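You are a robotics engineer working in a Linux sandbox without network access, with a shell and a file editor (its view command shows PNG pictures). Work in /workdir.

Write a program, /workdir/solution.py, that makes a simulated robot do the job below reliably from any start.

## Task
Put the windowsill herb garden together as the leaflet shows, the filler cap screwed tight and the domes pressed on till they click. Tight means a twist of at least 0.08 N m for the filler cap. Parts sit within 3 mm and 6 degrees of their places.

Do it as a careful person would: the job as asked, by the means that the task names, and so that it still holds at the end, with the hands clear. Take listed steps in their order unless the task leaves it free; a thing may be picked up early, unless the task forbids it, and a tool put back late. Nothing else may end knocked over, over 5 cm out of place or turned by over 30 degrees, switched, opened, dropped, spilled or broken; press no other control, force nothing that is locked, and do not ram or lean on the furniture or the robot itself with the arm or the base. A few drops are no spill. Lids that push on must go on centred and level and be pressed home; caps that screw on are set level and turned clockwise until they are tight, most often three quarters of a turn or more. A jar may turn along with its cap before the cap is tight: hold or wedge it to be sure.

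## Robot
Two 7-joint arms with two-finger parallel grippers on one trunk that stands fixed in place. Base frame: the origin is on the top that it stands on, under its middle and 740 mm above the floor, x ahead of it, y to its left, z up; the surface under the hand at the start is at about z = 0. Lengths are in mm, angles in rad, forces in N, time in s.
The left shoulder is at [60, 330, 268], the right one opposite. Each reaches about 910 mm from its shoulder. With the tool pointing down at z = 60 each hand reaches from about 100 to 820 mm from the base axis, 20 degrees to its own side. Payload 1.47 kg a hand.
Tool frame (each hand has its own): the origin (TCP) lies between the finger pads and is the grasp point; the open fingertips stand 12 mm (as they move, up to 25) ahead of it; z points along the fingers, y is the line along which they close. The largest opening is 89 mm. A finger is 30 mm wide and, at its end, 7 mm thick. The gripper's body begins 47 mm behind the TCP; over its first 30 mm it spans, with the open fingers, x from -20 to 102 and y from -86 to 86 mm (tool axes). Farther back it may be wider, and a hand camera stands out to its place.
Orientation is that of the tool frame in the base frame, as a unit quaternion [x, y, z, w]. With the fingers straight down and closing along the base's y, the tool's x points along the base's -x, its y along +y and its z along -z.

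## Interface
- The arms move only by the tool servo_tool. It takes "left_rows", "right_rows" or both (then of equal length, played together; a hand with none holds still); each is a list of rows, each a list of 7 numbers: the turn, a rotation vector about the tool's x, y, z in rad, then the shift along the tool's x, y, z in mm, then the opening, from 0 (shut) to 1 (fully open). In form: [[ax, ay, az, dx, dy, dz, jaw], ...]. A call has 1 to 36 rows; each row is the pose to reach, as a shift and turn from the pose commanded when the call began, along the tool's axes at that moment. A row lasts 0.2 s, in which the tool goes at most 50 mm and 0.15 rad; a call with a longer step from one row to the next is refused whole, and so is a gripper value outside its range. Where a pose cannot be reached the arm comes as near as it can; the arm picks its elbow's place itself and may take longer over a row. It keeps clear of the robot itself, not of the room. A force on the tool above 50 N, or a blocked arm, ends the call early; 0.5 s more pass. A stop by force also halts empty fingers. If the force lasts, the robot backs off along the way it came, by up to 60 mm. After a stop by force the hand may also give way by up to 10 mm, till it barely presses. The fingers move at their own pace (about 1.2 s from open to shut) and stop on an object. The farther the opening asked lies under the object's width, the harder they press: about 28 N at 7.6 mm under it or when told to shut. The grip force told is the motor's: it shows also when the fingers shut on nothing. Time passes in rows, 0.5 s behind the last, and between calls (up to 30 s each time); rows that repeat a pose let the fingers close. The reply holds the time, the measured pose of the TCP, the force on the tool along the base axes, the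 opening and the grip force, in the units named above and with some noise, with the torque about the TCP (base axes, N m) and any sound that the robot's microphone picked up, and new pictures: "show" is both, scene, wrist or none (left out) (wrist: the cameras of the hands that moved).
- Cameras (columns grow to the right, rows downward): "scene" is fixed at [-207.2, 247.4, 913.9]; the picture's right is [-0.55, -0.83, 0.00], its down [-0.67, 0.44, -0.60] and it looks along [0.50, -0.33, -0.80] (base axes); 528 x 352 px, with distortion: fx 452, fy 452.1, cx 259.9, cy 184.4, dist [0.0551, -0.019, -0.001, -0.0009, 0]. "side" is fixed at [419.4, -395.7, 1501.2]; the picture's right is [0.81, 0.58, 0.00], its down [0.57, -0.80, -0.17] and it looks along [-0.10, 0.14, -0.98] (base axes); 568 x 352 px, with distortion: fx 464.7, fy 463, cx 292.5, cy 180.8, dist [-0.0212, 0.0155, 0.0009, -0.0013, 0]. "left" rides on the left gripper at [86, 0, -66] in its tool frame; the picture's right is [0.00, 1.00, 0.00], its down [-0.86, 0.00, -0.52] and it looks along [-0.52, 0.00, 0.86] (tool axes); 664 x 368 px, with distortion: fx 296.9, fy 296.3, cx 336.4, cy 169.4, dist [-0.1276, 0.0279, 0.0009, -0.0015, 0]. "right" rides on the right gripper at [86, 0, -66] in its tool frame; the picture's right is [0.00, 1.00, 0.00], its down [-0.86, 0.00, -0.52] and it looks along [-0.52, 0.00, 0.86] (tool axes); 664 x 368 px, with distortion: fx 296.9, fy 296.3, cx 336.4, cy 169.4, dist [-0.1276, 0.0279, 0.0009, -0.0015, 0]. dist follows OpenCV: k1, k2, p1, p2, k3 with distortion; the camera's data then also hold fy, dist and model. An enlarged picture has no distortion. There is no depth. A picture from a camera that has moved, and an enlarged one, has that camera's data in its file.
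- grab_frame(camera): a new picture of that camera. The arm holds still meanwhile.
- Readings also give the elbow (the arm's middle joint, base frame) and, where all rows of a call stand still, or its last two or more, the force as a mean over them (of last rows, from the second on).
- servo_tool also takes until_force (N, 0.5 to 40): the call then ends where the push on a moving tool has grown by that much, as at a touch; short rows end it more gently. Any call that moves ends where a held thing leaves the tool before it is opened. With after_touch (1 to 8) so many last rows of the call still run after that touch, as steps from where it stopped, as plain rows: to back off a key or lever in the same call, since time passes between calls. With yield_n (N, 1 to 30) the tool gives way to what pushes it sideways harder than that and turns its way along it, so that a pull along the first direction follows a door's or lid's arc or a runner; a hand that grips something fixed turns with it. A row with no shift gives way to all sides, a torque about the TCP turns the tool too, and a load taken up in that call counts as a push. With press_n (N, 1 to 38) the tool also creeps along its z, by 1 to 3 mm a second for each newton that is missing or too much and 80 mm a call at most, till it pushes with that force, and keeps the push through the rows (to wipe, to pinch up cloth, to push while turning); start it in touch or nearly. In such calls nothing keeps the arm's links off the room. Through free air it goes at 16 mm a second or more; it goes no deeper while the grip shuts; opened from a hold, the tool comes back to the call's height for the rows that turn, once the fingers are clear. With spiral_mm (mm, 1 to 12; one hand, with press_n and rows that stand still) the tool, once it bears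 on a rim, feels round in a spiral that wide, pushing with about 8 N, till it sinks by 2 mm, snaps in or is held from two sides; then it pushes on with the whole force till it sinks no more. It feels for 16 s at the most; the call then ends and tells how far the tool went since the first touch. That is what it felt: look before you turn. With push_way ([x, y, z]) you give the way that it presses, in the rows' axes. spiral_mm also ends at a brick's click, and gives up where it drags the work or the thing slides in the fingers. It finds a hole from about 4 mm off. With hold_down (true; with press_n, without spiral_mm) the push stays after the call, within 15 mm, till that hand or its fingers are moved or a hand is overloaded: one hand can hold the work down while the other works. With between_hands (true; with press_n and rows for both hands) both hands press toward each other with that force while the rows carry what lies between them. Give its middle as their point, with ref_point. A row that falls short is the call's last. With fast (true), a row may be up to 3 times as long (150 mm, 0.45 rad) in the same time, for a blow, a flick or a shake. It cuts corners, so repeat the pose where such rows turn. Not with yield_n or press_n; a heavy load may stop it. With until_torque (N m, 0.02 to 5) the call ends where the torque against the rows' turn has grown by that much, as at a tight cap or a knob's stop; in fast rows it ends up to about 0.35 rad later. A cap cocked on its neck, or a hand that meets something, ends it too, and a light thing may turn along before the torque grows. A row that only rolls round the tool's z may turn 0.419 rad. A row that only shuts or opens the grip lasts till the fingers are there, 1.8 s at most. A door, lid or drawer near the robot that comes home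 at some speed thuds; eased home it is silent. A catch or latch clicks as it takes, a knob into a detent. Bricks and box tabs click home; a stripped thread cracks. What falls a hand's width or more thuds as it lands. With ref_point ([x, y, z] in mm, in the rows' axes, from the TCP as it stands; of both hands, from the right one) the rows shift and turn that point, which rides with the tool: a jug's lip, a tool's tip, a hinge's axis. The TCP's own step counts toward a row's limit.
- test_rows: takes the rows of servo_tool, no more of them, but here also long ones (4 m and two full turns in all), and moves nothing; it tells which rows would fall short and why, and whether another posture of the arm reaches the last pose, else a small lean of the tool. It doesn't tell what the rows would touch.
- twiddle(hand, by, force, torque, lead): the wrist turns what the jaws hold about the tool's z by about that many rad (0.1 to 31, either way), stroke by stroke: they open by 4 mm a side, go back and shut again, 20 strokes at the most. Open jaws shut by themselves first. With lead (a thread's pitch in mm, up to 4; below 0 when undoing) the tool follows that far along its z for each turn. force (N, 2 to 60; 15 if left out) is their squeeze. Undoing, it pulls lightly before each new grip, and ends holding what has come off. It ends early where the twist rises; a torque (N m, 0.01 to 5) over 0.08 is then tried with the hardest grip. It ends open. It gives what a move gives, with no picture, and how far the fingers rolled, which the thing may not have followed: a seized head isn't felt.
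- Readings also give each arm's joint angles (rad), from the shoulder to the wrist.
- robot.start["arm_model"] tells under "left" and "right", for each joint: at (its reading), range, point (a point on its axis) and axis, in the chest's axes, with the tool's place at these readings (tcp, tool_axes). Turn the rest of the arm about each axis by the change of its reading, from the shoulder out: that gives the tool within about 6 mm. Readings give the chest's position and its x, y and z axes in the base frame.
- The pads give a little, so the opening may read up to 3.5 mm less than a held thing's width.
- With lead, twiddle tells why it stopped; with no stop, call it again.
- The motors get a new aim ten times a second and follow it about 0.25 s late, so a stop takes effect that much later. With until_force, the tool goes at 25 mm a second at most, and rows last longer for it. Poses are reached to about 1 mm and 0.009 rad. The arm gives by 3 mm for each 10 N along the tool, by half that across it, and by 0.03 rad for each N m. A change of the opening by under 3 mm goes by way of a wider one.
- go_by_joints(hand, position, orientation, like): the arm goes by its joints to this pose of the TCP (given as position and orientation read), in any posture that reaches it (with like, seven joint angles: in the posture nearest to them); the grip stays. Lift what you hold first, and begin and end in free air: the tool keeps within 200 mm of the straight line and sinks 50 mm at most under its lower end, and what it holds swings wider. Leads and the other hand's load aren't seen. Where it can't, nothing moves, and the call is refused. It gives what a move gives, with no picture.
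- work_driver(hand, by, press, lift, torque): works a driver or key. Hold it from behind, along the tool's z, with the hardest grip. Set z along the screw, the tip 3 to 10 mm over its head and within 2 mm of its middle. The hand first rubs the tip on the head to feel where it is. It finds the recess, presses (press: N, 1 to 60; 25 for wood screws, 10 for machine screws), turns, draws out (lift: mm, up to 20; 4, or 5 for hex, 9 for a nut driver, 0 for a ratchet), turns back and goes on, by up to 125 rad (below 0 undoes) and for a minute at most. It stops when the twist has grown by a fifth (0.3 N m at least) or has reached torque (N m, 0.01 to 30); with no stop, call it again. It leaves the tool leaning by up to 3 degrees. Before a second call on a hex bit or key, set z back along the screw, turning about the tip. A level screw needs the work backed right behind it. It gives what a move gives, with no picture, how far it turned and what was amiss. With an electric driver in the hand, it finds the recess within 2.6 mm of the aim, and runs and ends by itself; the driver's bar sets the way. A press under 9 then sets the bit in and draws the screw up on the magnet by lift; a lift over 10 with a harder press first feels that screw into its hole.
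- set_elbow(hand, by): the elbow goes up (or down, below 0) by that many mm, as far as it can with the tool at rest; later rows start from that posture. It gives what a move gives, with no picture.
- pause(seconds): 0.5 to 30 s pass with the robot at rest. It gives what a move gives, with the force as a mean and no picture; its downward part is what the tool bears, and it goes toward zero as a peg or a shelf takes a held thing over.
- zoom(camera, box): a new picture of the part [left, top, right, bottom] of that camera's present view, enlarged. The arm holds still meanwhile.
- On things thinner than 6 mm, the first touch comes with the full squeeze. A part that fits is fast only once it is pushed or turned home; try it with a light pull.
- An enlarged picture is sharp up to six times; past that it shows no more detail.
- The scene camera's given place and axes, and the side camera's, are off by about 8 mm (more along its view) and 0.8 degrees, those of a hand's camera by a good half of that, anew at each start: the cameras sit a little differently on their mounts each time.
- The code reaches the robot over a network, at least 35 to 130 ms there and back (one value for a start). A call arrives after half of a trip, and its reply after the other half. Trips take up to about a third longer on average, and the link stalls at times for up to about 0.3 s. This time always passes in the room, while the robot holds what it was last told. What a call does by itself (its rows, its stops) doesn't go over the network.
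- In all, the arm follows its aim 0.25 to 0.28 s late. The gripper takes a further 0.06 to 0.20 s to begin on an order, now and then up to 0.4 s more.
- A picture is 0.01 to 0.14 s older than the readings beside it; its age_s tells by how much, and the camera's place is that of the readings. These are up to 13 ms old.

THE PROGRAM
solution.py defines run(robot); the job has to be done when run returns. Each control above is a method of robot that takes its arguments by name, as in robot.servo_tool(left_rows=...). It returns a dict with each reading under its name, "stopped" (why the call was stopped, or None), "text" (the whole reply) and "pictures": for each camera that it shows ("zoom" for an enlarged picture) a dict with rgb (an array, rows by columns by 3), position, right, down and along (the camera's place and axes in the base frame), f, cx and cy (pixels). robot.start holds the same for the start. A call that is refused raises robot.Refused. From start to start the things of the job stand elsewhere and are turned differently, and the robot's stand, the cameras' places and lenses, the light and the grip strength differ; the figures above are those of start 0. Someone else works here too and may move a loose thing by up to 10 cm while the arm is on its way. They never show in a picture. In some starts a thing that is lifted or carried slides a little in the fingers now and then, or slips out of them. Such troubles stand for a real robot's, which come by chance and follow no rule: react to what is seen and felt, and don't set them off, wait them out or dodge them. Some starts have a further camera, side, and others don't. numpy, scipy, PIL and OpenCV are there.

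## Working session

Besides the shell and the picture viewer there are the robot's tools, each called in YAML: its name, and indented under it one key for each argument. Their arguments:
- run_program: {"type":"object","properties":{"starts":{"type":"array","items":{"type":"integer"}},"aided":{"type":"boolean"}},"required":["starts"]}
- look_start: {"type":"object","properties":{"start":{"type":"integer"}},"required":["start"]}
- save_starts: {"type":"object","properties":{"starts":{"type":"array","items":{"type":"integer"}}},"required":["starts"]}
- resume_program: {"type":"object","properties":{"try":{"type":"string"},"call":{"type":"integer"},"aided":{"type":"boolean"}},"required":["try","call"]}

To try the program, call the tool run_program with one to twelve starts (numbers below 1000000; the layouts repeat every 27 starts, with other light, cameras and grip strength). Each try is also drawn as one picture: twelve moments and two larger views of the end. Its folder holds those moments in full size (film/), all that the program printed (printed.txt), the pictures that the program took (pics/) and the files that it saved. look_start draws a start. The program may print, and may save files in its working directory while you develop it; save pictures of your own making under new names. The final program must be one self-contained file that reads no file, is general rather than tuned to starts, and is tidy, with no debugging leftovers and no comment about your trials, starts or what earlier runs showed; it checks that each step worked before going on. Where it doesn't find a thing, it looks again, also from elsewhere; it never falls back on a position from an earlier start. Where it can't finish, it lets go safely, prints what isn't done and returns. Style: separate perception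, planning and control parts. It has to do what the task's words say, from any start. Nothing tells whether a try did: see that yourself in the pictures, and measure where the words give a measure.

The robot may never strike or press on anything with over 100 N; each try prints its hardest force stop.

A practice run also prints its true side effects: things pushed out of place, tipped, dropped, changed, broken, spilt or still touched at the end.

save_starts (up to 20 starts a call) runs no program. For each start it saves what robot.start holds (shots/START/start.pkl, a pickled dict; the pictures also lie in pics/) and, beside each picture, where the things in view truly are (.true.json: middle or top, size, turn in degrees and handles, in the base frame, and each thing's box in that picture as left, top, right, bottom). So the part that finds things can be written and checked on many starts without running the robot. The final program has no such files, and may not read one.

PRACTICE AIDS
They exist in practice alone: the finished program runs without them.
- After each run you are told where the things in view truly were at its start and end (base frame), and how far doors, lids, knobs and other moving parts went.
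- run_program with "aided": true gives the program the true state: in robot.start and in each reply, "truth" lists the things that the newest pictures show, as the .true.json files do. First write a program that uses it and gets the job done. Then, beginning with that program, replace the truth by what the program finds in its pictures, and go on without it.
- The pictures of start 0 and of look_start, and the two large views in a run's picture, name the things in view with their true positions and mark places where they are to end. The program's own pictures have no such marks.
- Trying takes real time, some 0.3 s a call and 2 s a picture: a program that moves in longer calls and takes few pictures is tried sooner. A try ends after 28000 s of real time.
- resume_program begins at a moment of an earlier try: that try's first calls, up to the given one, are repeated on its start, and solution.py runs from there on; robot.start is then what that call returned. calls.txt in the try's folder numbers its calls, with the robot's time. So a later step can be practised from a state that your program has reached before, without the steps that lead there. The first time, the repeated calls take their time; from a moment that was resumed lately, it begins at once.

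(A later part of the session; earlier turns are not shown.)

run_program:
  starts: [59,60,61,62,63,64,65,66,67,68,69,82]

```text
start 59: the program ran to its end; ended at 647 s after 475 calls; force stops 0; side effects: none; picture: runs/027_start59/film.png
truly, at the start (base frame, mm): garden tank middle [304.0, -80.0, 30.0], turned -90.0 degrees; garden deck middle [451.0, -99.0, 10.0], turned -95.0 degrees; plant basket middle [366.0, 178.0, 25.0], turned 125.0 degrees; seedling plug middle [191.0, -32.0, 33.0], turned -75.0 degrees; plant basket middle [123.0, -109.0, 25.0], turned -173.0 degrees; seedling plug middle [106.0, -17.0, 33.0], turned 53.0 degrees; plant basket middle [246.0, 394.0, 25.0], turned 93.0 degrees; seedling plug middle [513.0, 325.0, 33.0], turned 9.0 degrees; water gauge middle [338.0, -306.0, 46.0], turned -99.0 degrees; lamp post middle [408.0, -316.0, 90.0], turned -99.0 degrees; lamp bar middle [305.0, -466.0, 13.0], turned -172.0 degrees; filler cap middle [55.0, -209.0, 8.0], turned -117.0 degrees; dome middle [450.0, 215.0, 18.0], turned -112.0 degrees; dome middle [274.0, 310.0, 18.0], turned -118.0 degrees; dome middle [169.0, 107.0, 18.0], turned 61.0 degrees; garden leaflet middle [624.0, -80.0, 133.0], turned -90.0 degrees
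truly, at the end (base frame, mm): garden tank middle [304.0, -80.0, 30.0], turned -90.0 degrees; garden deck middle [290.0, -81.0, 62.0], turned -90.0 degrees; plant basket middle [291.0, -97.0, 51.0], turned 49.0 degrees; seedling plug middle [291.0, 29.0, 62.0], turned 0.0 degrees; plant basket middle [290.0, -34.0, 51.0], turned -158.0 degrees; seedling plug middle [290.0, -34.0, 62.0], turned 128.0 degrees; plant basket middle [291.0, 28.0, 51.0], turned 78.0 degrees; seedling plug middle [290.0, -97.0, 62.0], turned -50.0 degrees; water gauge middle [291.0, -142.0, 55.0], turned -53.0 degrees; lamp post middle [352.0, -80.0, 110.0], turned -90.0 degrees; lamp bar middle [316.0, -80.0, 184.0], turned -90.0 degrees; filler cap middle [290.0, -196.0, 68.0], turned -175.0 degrees; dome middle [291.0, -97.0, 88.0], turned -141.0 degrees; dome middle [291.0, 28.0, 88.0], turned -132.0 degrees; dome middle [290.0, -34.0, 88.0], turned 47.0 degrees; knob stile middle [206.0, 830.0, 20.0], turned -91.0 degrees
Setback: the fingers don't shut on the plug.
The herb garden is put together.

start 60: the program ran to its end; ended at 775 s after 601 calls; force stops 0; side effects: none; picture: runs/027_start60/film.png
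truly, at the start (base frame, mm): garden tank middle [189.0, -167.0, 30.0], turned -179.0 degrees; garden deck middle [450.0, -80.0, 10.0], turned -91.0 degrees; plant basket middle [320.0, 232.0, 25.0], turned -23.0 degrees; seedling plug middle [400.0, 161.0, 33.0], turned 4.0 degrees; plant basket middle [172.0, 408.0, 25.0], turned 40.0 degrees; seedling plug middle [393.0, 247.0, 33.0], turned 144.0 degrees; plant basket middle [319.0, 373.0, 25.0], turned -38.0 degrees; seedling plug middle [188.0, 107.0, 33.0], turned 45.0 degrees; water gauge middle [379.0, -317.0, 46.0], turned -84.0 degrees; lamp post middle [448.0, -310.0, 90.0], turned -84.0 degrees; lamp bar middle [333.0, -455.0, 13.0], turned -174.0 degrees; filler cap middle [201.0, -349.0, 8.0], turned 44.0 degrees; dome middle [84.0, 106.0, 18.0], turned 55.0 degrees; dome middle [266.0, 131.0, 18.0], turned -5.0 degrees; dome middle [361.0, -13.0, 18.0], turned -92.0 degrees; garden leaflet middle [615.0, -88.0, 133.0], turned -88.0 degrees
truly, at the end (base frame, mm): garden tank middle [188.0, -165.0, 30.0], turned -177.0 degrees; garden deck middle [187.0, -151.0, 62.0], turned -177.0 degrees; plant basket middle [170.0, -153.0, 51.0], turned -42.0 degrees; seedling plug middle [295.0, -144.0, 62.0], turned -24.0 degrees; plant basket middle [295.0, -144.0, 51.0], turned 35.0 degrees; seedling plug middle [170.0, -154.0, 62.0], turned 43.0 degrees; plant basket middle [233.0, -149.0, 51.0], turned -66.0 degrees; seedling plug middle [233.0, -149.0, 62.0], turned 18.0 degrees; water gauge middle [125.0, -155.0, 55.0], turned -51.0 degrees; lamp post middle [191.0, -214.0, 110.0], turned 3.0 degrees; lamp bar middle [190.0, -177.0, 185.0], turned -177.0 degrees; filler cap middle [72.0, -158.0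, 68.0], turned -39.0 degrees; dome middle [295.0, -144.0, 88.0], turned 13.0 degrees; dome middle [233.0, -149.0, 88.0], turned -2.0 degrees; dome middle [170.0, -153.0, 88.0], turned -134.0 degrees; knob stile middle [206.0, 830.0, 20.0], turned -91.0 degrees
Setback: the basket isn't in the fingers.
The herb garden is put together.

start 61: the program ran to its end; ended at 794 s after 582 calls; force stops 0; side effects: none; picture: runs/027_start61/film.png
truly, at the start (base frame, mm): garden tank middle [305.0, -173.0, 30.0], turned -87.0 degrees; garden deck middle [454.0, -159.0, 10.0], turned -87.0 degrees; plant basket middle [140.0, -130.0, 25.0], turned -24.0 degrees; seedling plug middle [297.0, 88.0, 33.0], turned 34.0 degrees; plant basket middle [103.0, -40.0, 25.0], turned 166.0 degrees; seedling plug middle [192.0, -3.0, 33.0], turned 96.0 degrees; plant basket middle [112.0, 148.0, 25.0], turned -114.0 degrees; seedling plug middle [517.0, 95.0, 33.0], turned -90.0 degrees; water gauge middle [363.0, -381.0, 46.0], turned -108.0 degrees; lamp post middle [430.0, -403.0, 90.0], turned -108.0 degrees; lamp bar middle [418.0, -611.0, 13.0], turned 135.0 degrees; dome middle [161.0, -275.0, 18.0], turned -13.0 degrees; dome middle [384.0, 78.0, 18.0], turned -130.0 degrees; dome middle [401.0, 208.0, 18.0], turned 157.0 degrees; garden leaflet middle [624.0, -180.0, 133.0], turned -90.0 degrees; post holder middle [397.0, -392.0, 17.0], turned -108.0 degrees
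truly, at the end (base frame, mm): garden tank middle [305.0, -173.0, 30.0], turned -87.0 degrees; garden deck middle [292.0, -175.0, 62.0], turned -87.0 degrees; plant basket middle [294.0, -191.0, 51.0], turned -20.0 degrees; seedling plug middle [294.0, -191.0, 62.0], turned -23.0 degrees; plant basket middle [290.0, -129.0, 51.0], turned 126.0 degrees; seedling plug middle [291.0, -129.0, 62.0], turned 39.0 degrees; plant basket middle [286.0, -66.0, 51.0], turned -156.0 degrees; seedling plug middle [287.0, -67.0, 62.0], turned -87.0 degrees; water gauge middle [296.0, -236.0, 55.0], turned -44.0 degrees; lamp post middle [354.0, -170.0, 110.0], turned -87.0 degrees; lamp bar middle [317.0, -173.0, 184.0], turned -87.0 degrees; filler cap middle [299.0, -289.0, 68.0], turned -151.0 degrees; dome middle [286.0, -66.0, 88.0], turned 81.0 degrees; dome middle [294.0, -191.0, 88.0], turned -157.0 degrees; dome middle [290.0, -129.0, 88.0], turned 144.0 degrees; knob stile middle [206.0, 730.0, 20.0], turned -91.0 degrees
Setback: the tank isn't where it was.
Setback: the tank isn't where it was.
The herb garden is put together.

start 62: the program ran to its end; ended at 660 s after 534 calls; force stops 0; side effects: none; picture: runs/027_start62/film.png
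truly, at the start (base frame, mm): garden tank middle [249.0, -307.0, 30.0], turned -91.0 degrees; garden deck middle [400.0, -322.0, 10.0], turned -89.0 degrees; plant basket middle [189.0, 160.0, 25.0], turned 60.0 degrees; seedling plug middle [357.0, 135.0, 33.0], turned 126.0 degrees; plant basket middle [53.0, -111.0, 25.0], turned 143.0 degrees; seedling plug middle [218.0, -94.0, 33.0], turned -69.0 degrees; plant basket middle [191.0, 30.0, 25.0], turned -169.0 degrees; seedling plug middle [151.0, -101.0, 33.0], turned 75.0 degrees; water gauge middle [261.0, -530.0, 46.0], turned -105.0 degrees; lamp post middle [329.0, -548.0, 90.0], turned -105.0 degrees; lamp bar middle [308.0, -754.0, 13.0], turned -126.0 degrees; filler cap middle [134.0, -204.0, 8.0], turned 116.0 degrees; dome middle [431.0, 64.0, 18.0], turned -120.0 degrees; dome middle [299.0, 18.0, 18.0], turned -81.0 degrees; dome middle [405.0, -118.0, 18.0], turned 20.0 degrees; garden leaflet middle [574.0, -330.0, 133.0], turned -90.0 degrees
truly, at the end (base frame, mm): garden tank middle [249.0, -307.0, 30.0], turned -91.0 degrees; garden deck middle [236.0, -306.0, 62.0], turned -91.0 degrees; plant basket middle [239.0, -196.0, 51.0], turned -76.0 degrees; seedling plug middle [239.0, -196.0, 62.0], turned 140.0 degrees; plant basket middle [238.0, -259.0, 51.0], turned 96.0 degrees; seedling plug middle [238.0, -259.0, 62.0], turned -70.0 degrees; plant basket middle [236.0, -321.0, 51.0], turned 99.0 degrees; seedling plug middle [235.0, -322.0, 62.0], turned -17.0 degrees; water gauge middle [234.0, -368.0, 55.0], turned -32.0 degrees; lamp post middle [298.0, -308.0, 110.0], turned -91.0 degrees; lamp bar middle [261.0, -307.0, 184.0], turned -91.0 degrees; filler cap middle [233.0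, -421.0, 68.0], turned -94.0 degrees; dome middle [239.0, -196.0, 88.0], turned -92.0 degrees; dome middle [236.0, -321.0, 88.0], turned -127.0 degrees; dome middle [238.0, -259.0, 88.0], turned 108.0 degrees; end rail middle [205.0, 870.0, 83.0], turned -90.0 degrees
The herb garden is put together.

start 63: the program ran to its end; ended at 768 s after 610 calls; force stops 0; side effects: none; picture: runs/027_start63/film.png
truly, at the start (base frame, mm): garden tank middle [131.0, -150.0, 30.0], turned -2.0 degrees; garden deck middle [413.0, -86.0, 10.0], turned -82.0 degrees; plant basket middle [256.0, 167.0, 25.0], turned -112.0 degrees; seedling plug middle [258.0, 392.0, 33.0], turned 58.0 degrees; plant basket middle [220.0, 277.0, 25.0], turned -105.0 degrees; seedling plug middle [345.0, 118.0, 33.0], turned 35.0 degrees; plant basket middle [247.0, 43.0, 25.0], turned -149.0 degrees; seedling plug middle [355.0, 204.0, 33.0], turned 118.0 degrees; water gauge middle [383.0, -291.0, 46.0], turned -86.0 degrees; lamp post middle [452.0, -286.0, 90.0], turned -86.0 degrees; lamp bar middle [310.0, -446.0, 13.0], turned 2.0 degrees; filler cap middle [247.0, -290.0, 8.0], turned 19.0 degrees; dome middle [310.0, 270.0, 18.0], turned 9.0 degrees; dome middle [463.0, 152.0, 18.0], turned -90.0 degrees; dome middle [591.0, 209.0, 18.0], turned 12.0 degrees; garden leaflet middle [624.0, -80.0, 133.0], turned -90.0 degrees
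truly, at the end (base frame, mm): garden tank middle [131.0, -150.0, 30.0], turned -2.0 degrees; garden deck middle [130.0, -165.0, 62.0], turned -2.0 degrees; plant basket middle [85.0, -164.0, 51.0], turned -159.0 degrees; seedling plug middle [23.0, -162.0, 62.0], turned -62.0 degrees; plant basket middle [23.0, -162.0, 51.0], turned 103.0 degrees; seedling plug middle [147.0, -166.0, 62.0], turned -29.0 degrees; plant basket middle [146.0, -167.0, 51.0], turned 179.0 degrees; seedling plug middle [85.0, -164.0, 62.0], turned 117.0 degrees; water gauge middle [192.0, -167.0, 55.0], turned -88.0 degrees; lamp post middle [133.0, -102.0, 110.0], turned -92.0 degrees; lamp bar middle [132.0, -138.0, 184.0], turned -2.0 degrees; filler cap middle [245.0, -169.0, 68.0], turned -86.0 degrees; dome middle [85.0, -164.0, 88.0], turned -83.0 degrees; dome middle [146.0, -167.0, 88.0], turned -93.0 degrees; dome middle [23.0, -162.0, 88.0], turned -80.0 degrees; knob stile middle [206.0, 830.0, 20.0], turned -91.0 degrees
The herb garden is put together.

start 64: the program ran to its end; ended at 762 s after 514 calls; force stops 0; side effects: none; picture: runs/027_start64/film.png
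truly, at the start (base frame, mm): garden tank middle [124.0, -607.0, 30.0], turned 0.0 degrees; garden deck middle [447.0, -472.0, 10.0], turned -88.0 degrees; plant basket middle [185.0, 0.0, 25.0], turned -89.0 degrees; seedling plug middle [298.0, -96.0, 33.0], turned -114.0 degrees; plant basket middle [291.0, -476.0, 25.0], turned 91.0 degrees; seedling plug middle [491.0, -27.0, 33.0], turned 152.0 degrees; plant basket middle [81.0, -127.0, 25.0], turned 96.0 degrees; seedling plug middle [285.0, -228.0, 33.0], turned 16.0 degrees; water gauge middle [346.0, -727.0, 46.0], turned -79.0 degrees; lamp post middle [415.0, -714.0, 90.0], turned -79.0 degrees; lamp bar middle [379.0, -827.0, 13.0], turned -180.0 degrees; filler cap middle [331.0, -595.0, 8.0], turned 5.0 degrees; dome middle [142.0, -487.0, 18.0], turned 13.0 degrees; dome middle [161.0, -405.0, 18.0], turned -30.0 degrees; dome middle [461.0, -226.0, 18.0], turned -84.0 degrees; door panel middle [362.0, 130.0, 72.0], turned -90.0 degrees
truly, at the end (base frame, mm): garden tank middle [120.0, -607.0, 30.0], turned 1.0 degrees; garden deck middle [120.0, -622.0, 62.0], turned 1.0 degrees; plant basket middle [73.0, -622.0, 51.0], turned -179.0 degrees; seedling plug middle [135.0, -622.0, 62.0], turned -158.0 degrees; plant basket middle [135.0, -622.0, 51.0], turned 63.0 degrees; seedling plug middle [73.0, -622.0, 62.0], turned -97.0 degrees; plant basket middle [11.0, -624.0, 51.0], turned -55.0 degrees; seedling plug middle [11.0, -624.0, 62.0], turned 17.0 degrees; water gauge middle [181.0, -621.0, 55.0], turned -93.0 degrees; lamp post middle [119.0, -558.0, 110.0], turned -89.0 degrees; lamp bar middle [120.0, -595.0, 184.0], turned 1.0 degrees; filler cap middle [235.0, -620.0, 68.0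], turned 174.0 degrees; dome middle [73.0, -622.0, 88.0], turned -46.0 degrees; dome middle [11.0, -624.0, 88.0], turned -20.0 degrees; dome middle [135.0, -622.0, 88.0], turned 106.0 degrees; end rail middle [255.0, 720.0, 83.0], turned -90.0 degrees
Setback: the right arm finds no way with the basket.
The herb garden is put together.

start 65: the program ran to its end; ended at 860 s after 597 calls; force stops 0; side effects: none; picture: runs/027_start65/film.png
truly, at the start (base frame, mm): garden tank middle [304.0, -180.0, 30.0], turned -90.0 degrees; garden deck middle [443.0, -142.0, 10.0], turned -85.0 degrees; plant basket middle [178.0, -195.0, 25.0], turned -6.0 degrees; seedling plug middle [48.0, 136.0, 33.0], turned -83.0 degrees; plant basket middle [246.0, 64.0, 25.0], turned -151.0 degrees; seedling plug middle [63.0, -106.0, 33.0], turned -12.0 degrees; plant basket middle [178.0, 278.0, 25.0], turned 18.0 degrees; seedling plug middle [130.0, -62.0, 33.0], turned 112.0 degrees; water gauge middle [396.0, -405.0, 46.0], turned -105.0 degrees; lamp post middle [464.0, -423.0, 90.0], turned -105.0 degrees; lamp bar middle [207.0, -516.0, 13.0], turned 11.0 degrees; filler cap middle [173.0, -280.0, 8.0], turned 56.0 degrees; dome middle [338.0, 290.0, 18.0], turned 137.0 degrees; dome middle [427.0, 51.0, 18.0], turned -88.0 degrees; dome middle [435.0, 131.0, 18.0], turned 93.0 degrees; garden leaflet middle [619.0, -134.0, 133.0], turned -91.0 degrees
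truly, at the end (base frame, mm): garden tank middle [304.0, -180.0, 30.0], turned -90.0 degrees; garden deck middle [290.0, -181.0, 62.0], turned -90.0 degrees; plant basket middle [291.0, -135.0, 51.0], turned -95.0 degrees; seedling plug middle [289.0, -74.0, 62.0], turned -128.0 degrees; plant basket middle [291.0, -198.0, 51.0], turned -151.0 degrees; seedling plug middle [291.0, -136.0, 62.0], turned -28.0 degrees; plant basket middle [290.0, -74.0, 51.0], turned -26.0 degrees; seedling plug middle [290.0, -198.0, 62.0], turned -149.0 degrees; water gauge middle [290.0, -243.0, 55.0], turned -30.0 degrees; lamp post middle [353.0, -180.0, 110.0], turned -90.0 degrees; lamp bar middle [316.0, -180.0, 184.0], turned -90.0 degrees; filler cap middle [290.0, -296.0, 68.0], turned -167.0 degrees; dome middle [290.0, -74.0, 88.0], turned 137.0 degrees; dome middle [291.0, -135.0, 88.0], turned -118.0 degrees; dome middle [291.0, -198.0, 88.0], turned 79.0 degrees; knob stile middle [206.0, 730.0, 20.0], turned -91.0 degrees
Setback: the right arm finds no way to the filler cap.
Setback: the plug isn't where it was.
The herb garden is put together.

start 66: the program ran to its end; ended at 616 s after 525 calls; force stops 0; side effects: none; picture: runs/027_start66/film.png
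truly, at the start (base frame, mm): garden tank middle [142.0, 151.0, 30.0], turned -175.0 degrees; garden deck middle [382.0, 176.0, 10.0], turned -86.0 degrees; plant basket middle [-17.0, 473.0, 25.0], turned -178.0 degrees; seedling plug middle [385.0, 378.0, 33.0], turned 47.0 degrees; plant basket middle [179.0, 400.0, 25.0], turned 92.0 degrees; seedling plug middle [362.0, 597.0, 33.0], turned 142.0 degrees; plant basket middle [191.0, 287.0, 25.0], turned 106.0 degrees; seedling plug middle [274.0, 333.0, 33.0], turned -120.0 degrees; water gauge middle [347.0, -30.0, 46.0], turned -109.0 degrees; lamp post middle [413.0, -53.0, 90.0], turned -109.0 degrees; lamp bar middle [381.0, -239.0, 13.0], turned -154.0 degrees; filler cap middle [129.0, 10.0, 8.0], turned -71.0 degrees; dome middle [83.0, 561.0, 18.0], turned 66.0 degrees; dome middle [297.0, 467.0, 18.0], turned 94.0 degrees; dome middle [226.0, 653.0, 18.0], turned -113.0 degrees; garden leaflet middle [574.0, 170.0, 133.0], turned -90.0 degrees
truly, at the end (base frame, mm): garden tank middle [142.0, 151.0, 30.0], turned -175.0 degrees; garden deck middle [141.0, 165.0, 62.0], turned -176.0 degrees; plant basket middle [124.0, 163.0, 51.0], turned 58.0 degrees; seedling plug middle [249.0, 173.0, 62.0], turned 7.0 degrees; plant basket middle [249.0, 172.0, 51.0], turned 81.0 degrees; seedling plug middle [188.0, 167.0, 62.0], turned 41.0 degrees; plant basket middle [188.0, 167.0, 51.0], turned 113.0 degrees; seedling plug middle [125.0, 163.0, 62.0], turned 170.0 degrees; water gauge middle [79.0, 160.0, 55.0], turned -90.0 degrees; lamp post middle [146.0, 102.0, 110.0], turned -85.0 degrees; lamp bar middle [143.0, 139.0, 184.0], turned -175.0 degrees; filler cap middle [26.0, 156.0, 68.0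], turned 176.0 degrees; dome middle [249.0, 172.0, 88.0], turned -28.0 degrees; dome middle [124.0, 163.0, 88.0], turned -36.0 degrees; dome middle [188.0, 167.0, 88.0], turned 132.0 degrees; door panel middle [218.0, 780.0, 72.0], turned -90.0 degrees
The herb garden is put together.

start 67: the program ran to its end; ended at 792 s after 568 calls; force stops 0; side effects: none; picture: runs/027_start67/film.png
truly, at the start (base frame, mm): garden tank middle [307.0, -90.0, 30.0], turned -91.0 degrees; garden deck middle [455.0, -236.0, 10.0], turned -89.0 degrees; plant basket middle [171.0, -137.0, 25.0], turned 179.0 degrees; seedling plug middle [196.0, -276.0, 33.0], turned 28.0 degrees; plant basket middle [192.0, -65.0, 25.0], turned 90.0 degrees; seedling plug middle [410.0, -14.0, 33.0], turned -168.0 degrees; plant basket middle [123.0, 142.0, 25.0], turned -178.0 degrees; seedling plug middle [436.0, 63.0, 33.0], turned 178.0 degrees; water gauge middle [269.0, -317.0, 46.0], turned -91.0 degrees; lamp post middle [339.0, -318.0, 90.0], turned -91.0 degrees; lamp bar middle [339.0, -596.0, 13.0], turned 131.0 degrees; filler cap middle [310.0, -421.0, 8.0], turned 151.0 degrees; dome middle [362.0, 141.0, 18.0], turned 108.0 degrees; dome middle [318.0, 290.0, 18.0], turned 124.0 degrees; dome middle [84.0, 236.0, 18.0], turned 77.0 degrees; post holder middle [304.0, -318.0, 17.0], turned -91.0 degrees
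truly, at the end (base frame, mm): garden tank middle [307.0, -91.0, 30.0], turned -90.0 degrees; garden deck middle [294.0, -92.0, 62.0], turned -90.0 degrees; plant basket middle [295.0, 17.0, 51.0], turned -91.0 degrees; seedling plug middle [295.0, 17.0, 62.0], turned -63.0 degrees; plant basket middle [295.0, -47.0, 51.0], turned 134.0 degrees; seedling plug middle [295.0, -47.0, 62.0], turned 161.0 degrees; plant basket middle [293.0, -109.0, 51.0], turned 131.0 degrees; seedling plug middle [293.0, -109.0, 62.0], turned 178.0 degrees; water gauge middle [294.0, -154.0, 55.0], turned -168.0 degrees; lamp post middle [356.0, -91.0, 110.0], turned -90.0 degrees; lamp bar middle [319.0, -90.0, 185.0], turned -90.0 degrees; filler cap middle [293.0, -207.0, 68.0], turned 32.0 degrees; dome middle [293.0, -109.0, 88.0], turned 109.0 degrees; dome middle [295.0, -47.0, 88.0], turned 126.0 degrees; dome middle [295.0, 17.0, 88.0], turned 47.0 degrees; knob stile middle [206.0, 730.0, 20.0], turned -91.0 degrees
Setback: the deck isn't where it was.
Setback: the basket isn't in the fingers.
The herb garden is put together.

start 68: the program ran to its end; ended at 780 s after 583 calls; force stops 0; side effects: none; picture: runs/027_start68/film.png
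truly, at the start (base frame, mm): garden tank middle [167.0, 87.0, 30.0], turned 85.0 degrees; garden deck middle [448.0, 129.0, 10.0], turned -89.0 degrees; plant basket middle [43.0, 452.0, 25.0], turned 4.0 degrees; seedling plug middle [384.0, 402.0, 33.0], turned -57.0 degrees; plant basket middle [179.0, 421.0, 25.0], turned 25.0 degrees; seedling plug middle [566.0, 482.0, 33.0], turned -80.0 degrees; plant basket middle [476.0, 615.0, 25.0], turned 121.0 degrees; seedling plug middle [169.0, 514.0, 33.0], turned 115.0 degrees; water gauge middle [296.0, -130.0, 46.0], turned -120.0 degrees; lamp post middle [357.0, -165.0, 90.0], turned -120.0 degrees; lamp bar middle [354.0, -313.0, 13.0], turned -158.0 degrees; filler cap middle [344.0, 105.0, 8.0], turned -139.0 degrees; dome middle [451.0, 393.0, 18.0], turned 0.0 degrees; dome middle [281.0, 366.0, 18.0], turned 10.0 degrees; dome middle [294.0, 555.0, 18.0], turned -32.0 degrees; door panel middle [268.0, 730.0, 72.0], turned -90.0 degrees
truly, at the end (base frame, mm): garden tank middle [167.0, 87.0, 30.0], turned 85.0 degrees; garden deck middle [181.0, 85.0, 62.0], turned 85.0 degrees; plant basket middle [172.0, -24.0, 51.0], turned -115.0 degrees; seedling plug middle [184.0, 102.0, 62.0], turned -139.0 degrees; plant basket middle [178.0, 39.0, 51.0], turned -86.0 degrees; seedling plug middle [178.0, 39.0, 62.0], turned -116.0 degrees; plant basket middle [184.0, 101.0, 51.0], turned 20.0 degrees; seedling plug middle [172.0, -23.0, 62.0], turned -40.0 degrees; water gauge middle [187.0, 147.0, 55.0], turned -78.0 degrees; lamp post middle [118.0, 92.0, 110.0], turned 175.0 degrees; lamp bar middle [155.0, 88.0, 184.0], turned 85.0 degrees; filler cap middle [192.0, 200.0, 68.0], turned 52.0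 degrees; dome middle [184.0, 101.0, 88.0], turned -110.0 degrees; dome middle [172.0, -24.0, 88.0], turned -24.0 degrees; dome middle [178.0, 39.0, 88.0], turned -94.0 degrees; door panel middle [268.0, 730.0, 72.0], turned -90.0 degrees
The herb garden is put together.

start 69: the program ran to its end; ended at 822 s after 620 calls; force stops 0; side effects: none; picture: runs/027_start69/film.png
truly, at the start (base frame, mm): garden tank middle [277.0, -170.0, 30.0], turned -89.0 degrees; garden deck middle [432.0, -185.0, 10.0], turned -82.0 degrees; plant basket middle [305.0, 98.0, 25.0], turned 53.0 degrees; seedling plug middle [243.0, 223.0, 33.0], turned -101.0 degrees; plant basket middle [137.0, -125.0, 25.0], turned -22.0 degrees; seedling plug middle [388.0, 275.0, 33.0], turned 102.0 degrees; plant basket middle [122.0, 75.0, 25.0], turned 94.0 degrees; seedling plug middle [377.0, 26.0, 33.0], turned -66.0 degrees; water gauge middle [263.0, -390.0, 46.0], turned -114.0 degrees; lamp post middle [327.0, -418.0, 90.0], turned -114.0 degrees; lamp bar middle [241.0, -599.0, 13.0], turned 171.0 degrees; filler cap middle [177.0, -375.0, 8.0], turned 174.0 degrees; dome middle [490.0, 110.0, 18.0], turned -139.0 degrees; dome middle [166.0, 231.0, 18.0], turned 31.0 degrees; dome middle [404.0, 183.0, 18.0], turned 163.0 degrees; garden leaflet middle [624.0, -180.0, 133.0], turned -90.0 degrees
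truly, at the end (base frame, mm): garden tank middle [277.0, -170.0, 30.0], turned -89.0 degrees; garden deck middle [264.0, -170.0, 62.0], turned -89.0 degrees; plant basket middle [265.0, -186.0, 51.0], turned 37.0 degrees; seedling plug middle [262.0, -64.0, 62.0], turned -70.0 degrees; plant basket middle [264.0, -125.0, 51.0], turned 10.0 degrees; seedling plug middle [263.0, -125.0, 62.0], turned 87.0 degrees; plant basket middle [262.0, -63.0, 51.0], turned 125.0 degrees; seedling plug middle [265.0, -186.0, 62.0], turned -35.0 degrees; water gauge middle [265.0, -233.0, 55.0], turned -8.0 degrees; lamp post middle [326.0, -168.0, 110.0], turned -89.0 degrees; lamp bar middle [289.0, -168.0, 185.0], turned -89.0 degrees; filler cap middle [267.0, -285.0, 68.0], turned -77.0 degrees; dome middle [264.0, -125.0, 88.0], turned -123.0 degrees; dome middle [262.0, -63.0, 88.0], turned 137.0 degrees; dome middle [265.0, -186.0, 88.0], turned 134.0 degrees; knob stile middle [206.0, 730.0, 20.0], turned -91.0 degrees
Setback: the basket isn't where it was.
The herb garden is put together.

start 82: the program ran to its end; ended at 657 s after 471 calls; force stops 0; side effects: none; picture: runs/027_start82/film.png
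truly, at the start (base frame, mm): garden tank middle [311.0, 152.0, 30.0], turned 93.0 degrees; garden deck middle [450.0, 104.0, 10.0], turned -89.0 degrees; plant basket middle [172.0, 96.0, 25.0], turned 56.0 degrees; seedling plug middle [453.0, 311.0, 33.0], turned -12.0 degrees; plant basket middle [303.0, 366.0, 25.0], turned -85.0 degrees; seedling plug middle [103.0, 458.0, 33.0], turned 35.0 degrees; plant basket middle [392.0, 611.0, 25.0], turned -11.0 degrees; seedling plug middle [283.0, 481.0, 33.0], turned -147.0 degrees; water gauge middle [224.0, -109.0, 46.0], turned -112.0 degrees; lamp post middle [289.0, -136.0, 90.0], turned -112.0 degrees; lamp bar middle [288.0, -295.0, 13.0], turned 155.0 degrees; filler cap middle [118.0, 24.0, 8.0], turned 83.0 degrees; dome middle [380.0, 363.0, 18.0], turned 179.0 degrees; dome middle [483.0, 471.0, 18.0], turned 25.0 degrees; dome middle [235.0, 557.0, 18.0], turned -107.0 degrees; garden leaflet middle [616.0, 114.0, 133.0], turned -89.0 degrees
truly, at the end (base frame, mm): garden tank middle [310.0, 152.0, 30.0], turned 93.0 degrees; garden deck middle [325.0, 152.0, 62.0], turned 93.0 degrees; plant basket middle [325.0, 167.0, 51.0], turned 74.0 degrees; seedling plug middle [324.0, 167.0, 62.0], turned -24.0 degrees; plant basket middle [331.0, 43.0, 51.0], turned 107.0 degrees; seedling plug middle [331.0, 44.0, 62.0], turned 30.0 degrees; plant basket middle [328.0, 105.0, 51.0], turned -23.0 degrees; seedling plug middle [328.0, 106.0, 62.0], turned -173.0 degrees; water gauge middle [322.0, 214.0, 55.0], turned -34.0 degrees; lamp post middle [262.0, 149.0, 110.0], turned -87.0 degrees; lamp bar middle [298.0, 152.0, 184.0], turned 93.0 degrees; filler cap middle [319.0, 267.0, 68.0], turned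 -15.0 degrees; dome middle [328.0, 105.0, 88.0], turned -157.0 degrees; dome middle [325.0, 167.0, 88.0], turned -16.0 degrees; dome middle [331.0, 43.0, 88.0], turned 136.0 degrees; door panel middle [268.0, 730.0, 72.0], turned -90.0 degrees
Setback: the lamp bar isn't where it was.
The herb garden is put together.
```

```bash
cd /workdir && wc -l solution.py && python3 -m py_compile solution.py && echo ok && ls runs | tail -15 && ls runs/027_start61
```

```text
2162 solution.py
ok
024_start54
025_start38
026_start38
027_start59
027_start60
027_start61
027_start62
027_start63
027_start64
027_start65
027_start66
027_start67
027_start68
027_start69
027_start82
calls.txt
film
film.png
pics
printed.txt
solution.py
```

View /workdir/runs/027_start61/film.png

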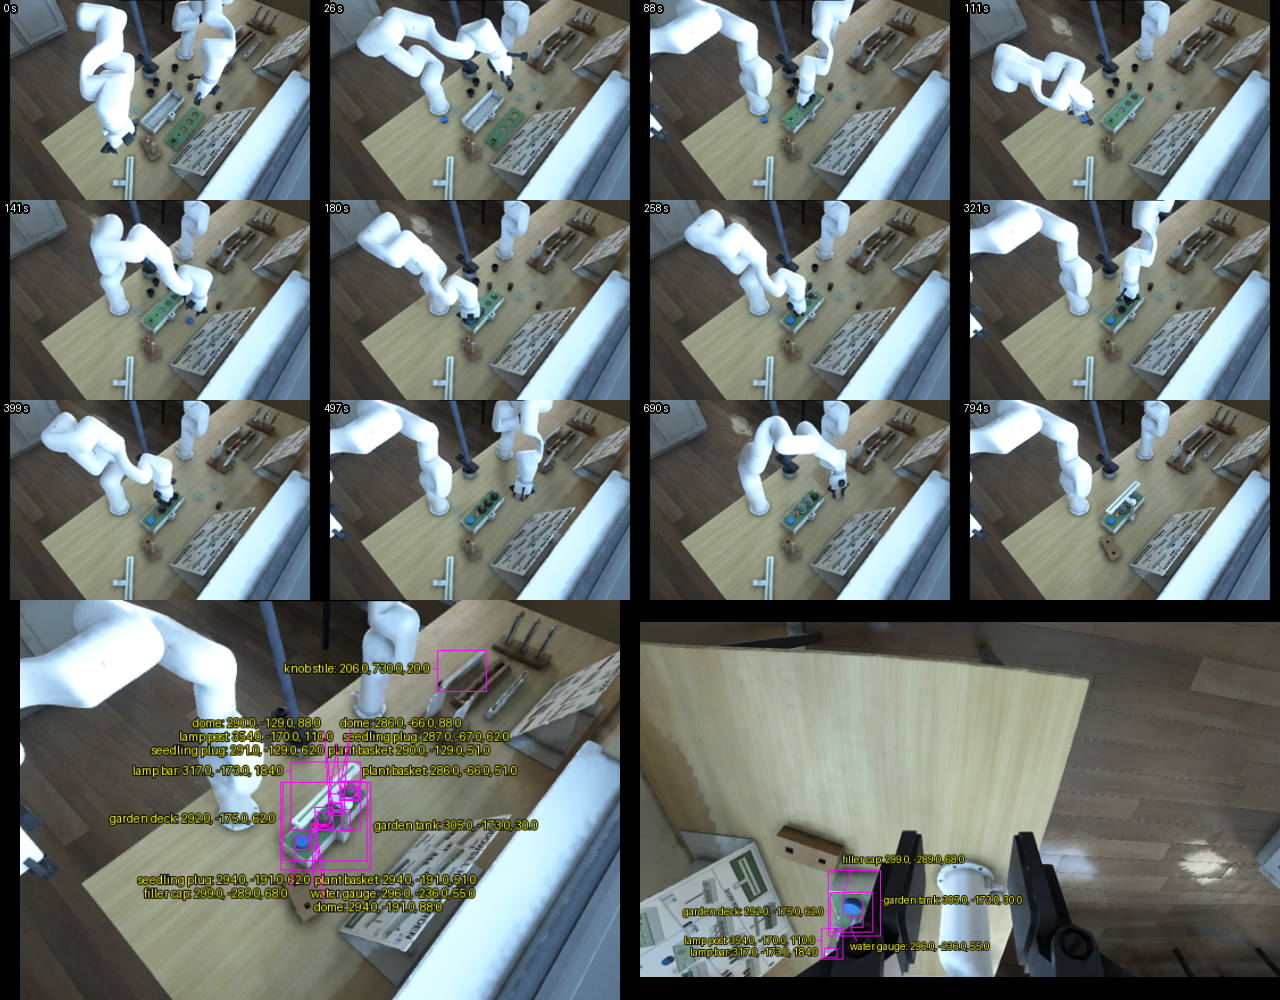

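```bash
cd /workdir && for d in runs/027_start*; do cmp -s solution.py $d/solution.py && echo "$d same" || echo "$d DIFFERS"; done; for d in runs/027_start*; do echo "== $d"; cat $d/printed.txt | head -20; done
```

```text
runs/027_start59 same
runs/027_start60 same
runs/027_start61 same
runs/027_start62 same
runs/027_start63 same
runs/027_start64 same
runs/027_start65 same
runs/027_start66 same
runs/027_start67 same
runs/027_start68 same
runs/027_start69 same
runs/027_start82 same
== runs/027_start59
Setback: the fingers don't shut on the plug.
The herb garden is put together.
== runs/027_start60
Setback: the basket isn't in the fingers.
The herb garden is put together.
== runs/027_start61
Setback: the tank isn't where it was.
Setback: the tank isn't where it was.
The herb garden is put together.
== runs/027_start62
The herb garden is put together.
== runs/027_start63
The herb garden is put together.
== runs/027_start64
Setback: the right arm finds no way with the basket.
The herb garden is put together.
== runs/027_start65
Setback: the right arm finds no way to the filler cap.
Setback: the plug isn't where it was.
The herb garden is put together.
== runs/027_start66
The herb garden is put together.
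== runs/027_start67
Setback: the deck isn't where it was.
Setback: the basket isn't in the fingers.
The herb garden is put together.
== runs/027_start68
The herb garden is put together.
== runs/027_start69
Setback: the basket isn't where it was.
The herb garden is put together.
== runs/027_start82
Setback: the lamp bar isn't where it was.
The herb garden is put together.
```

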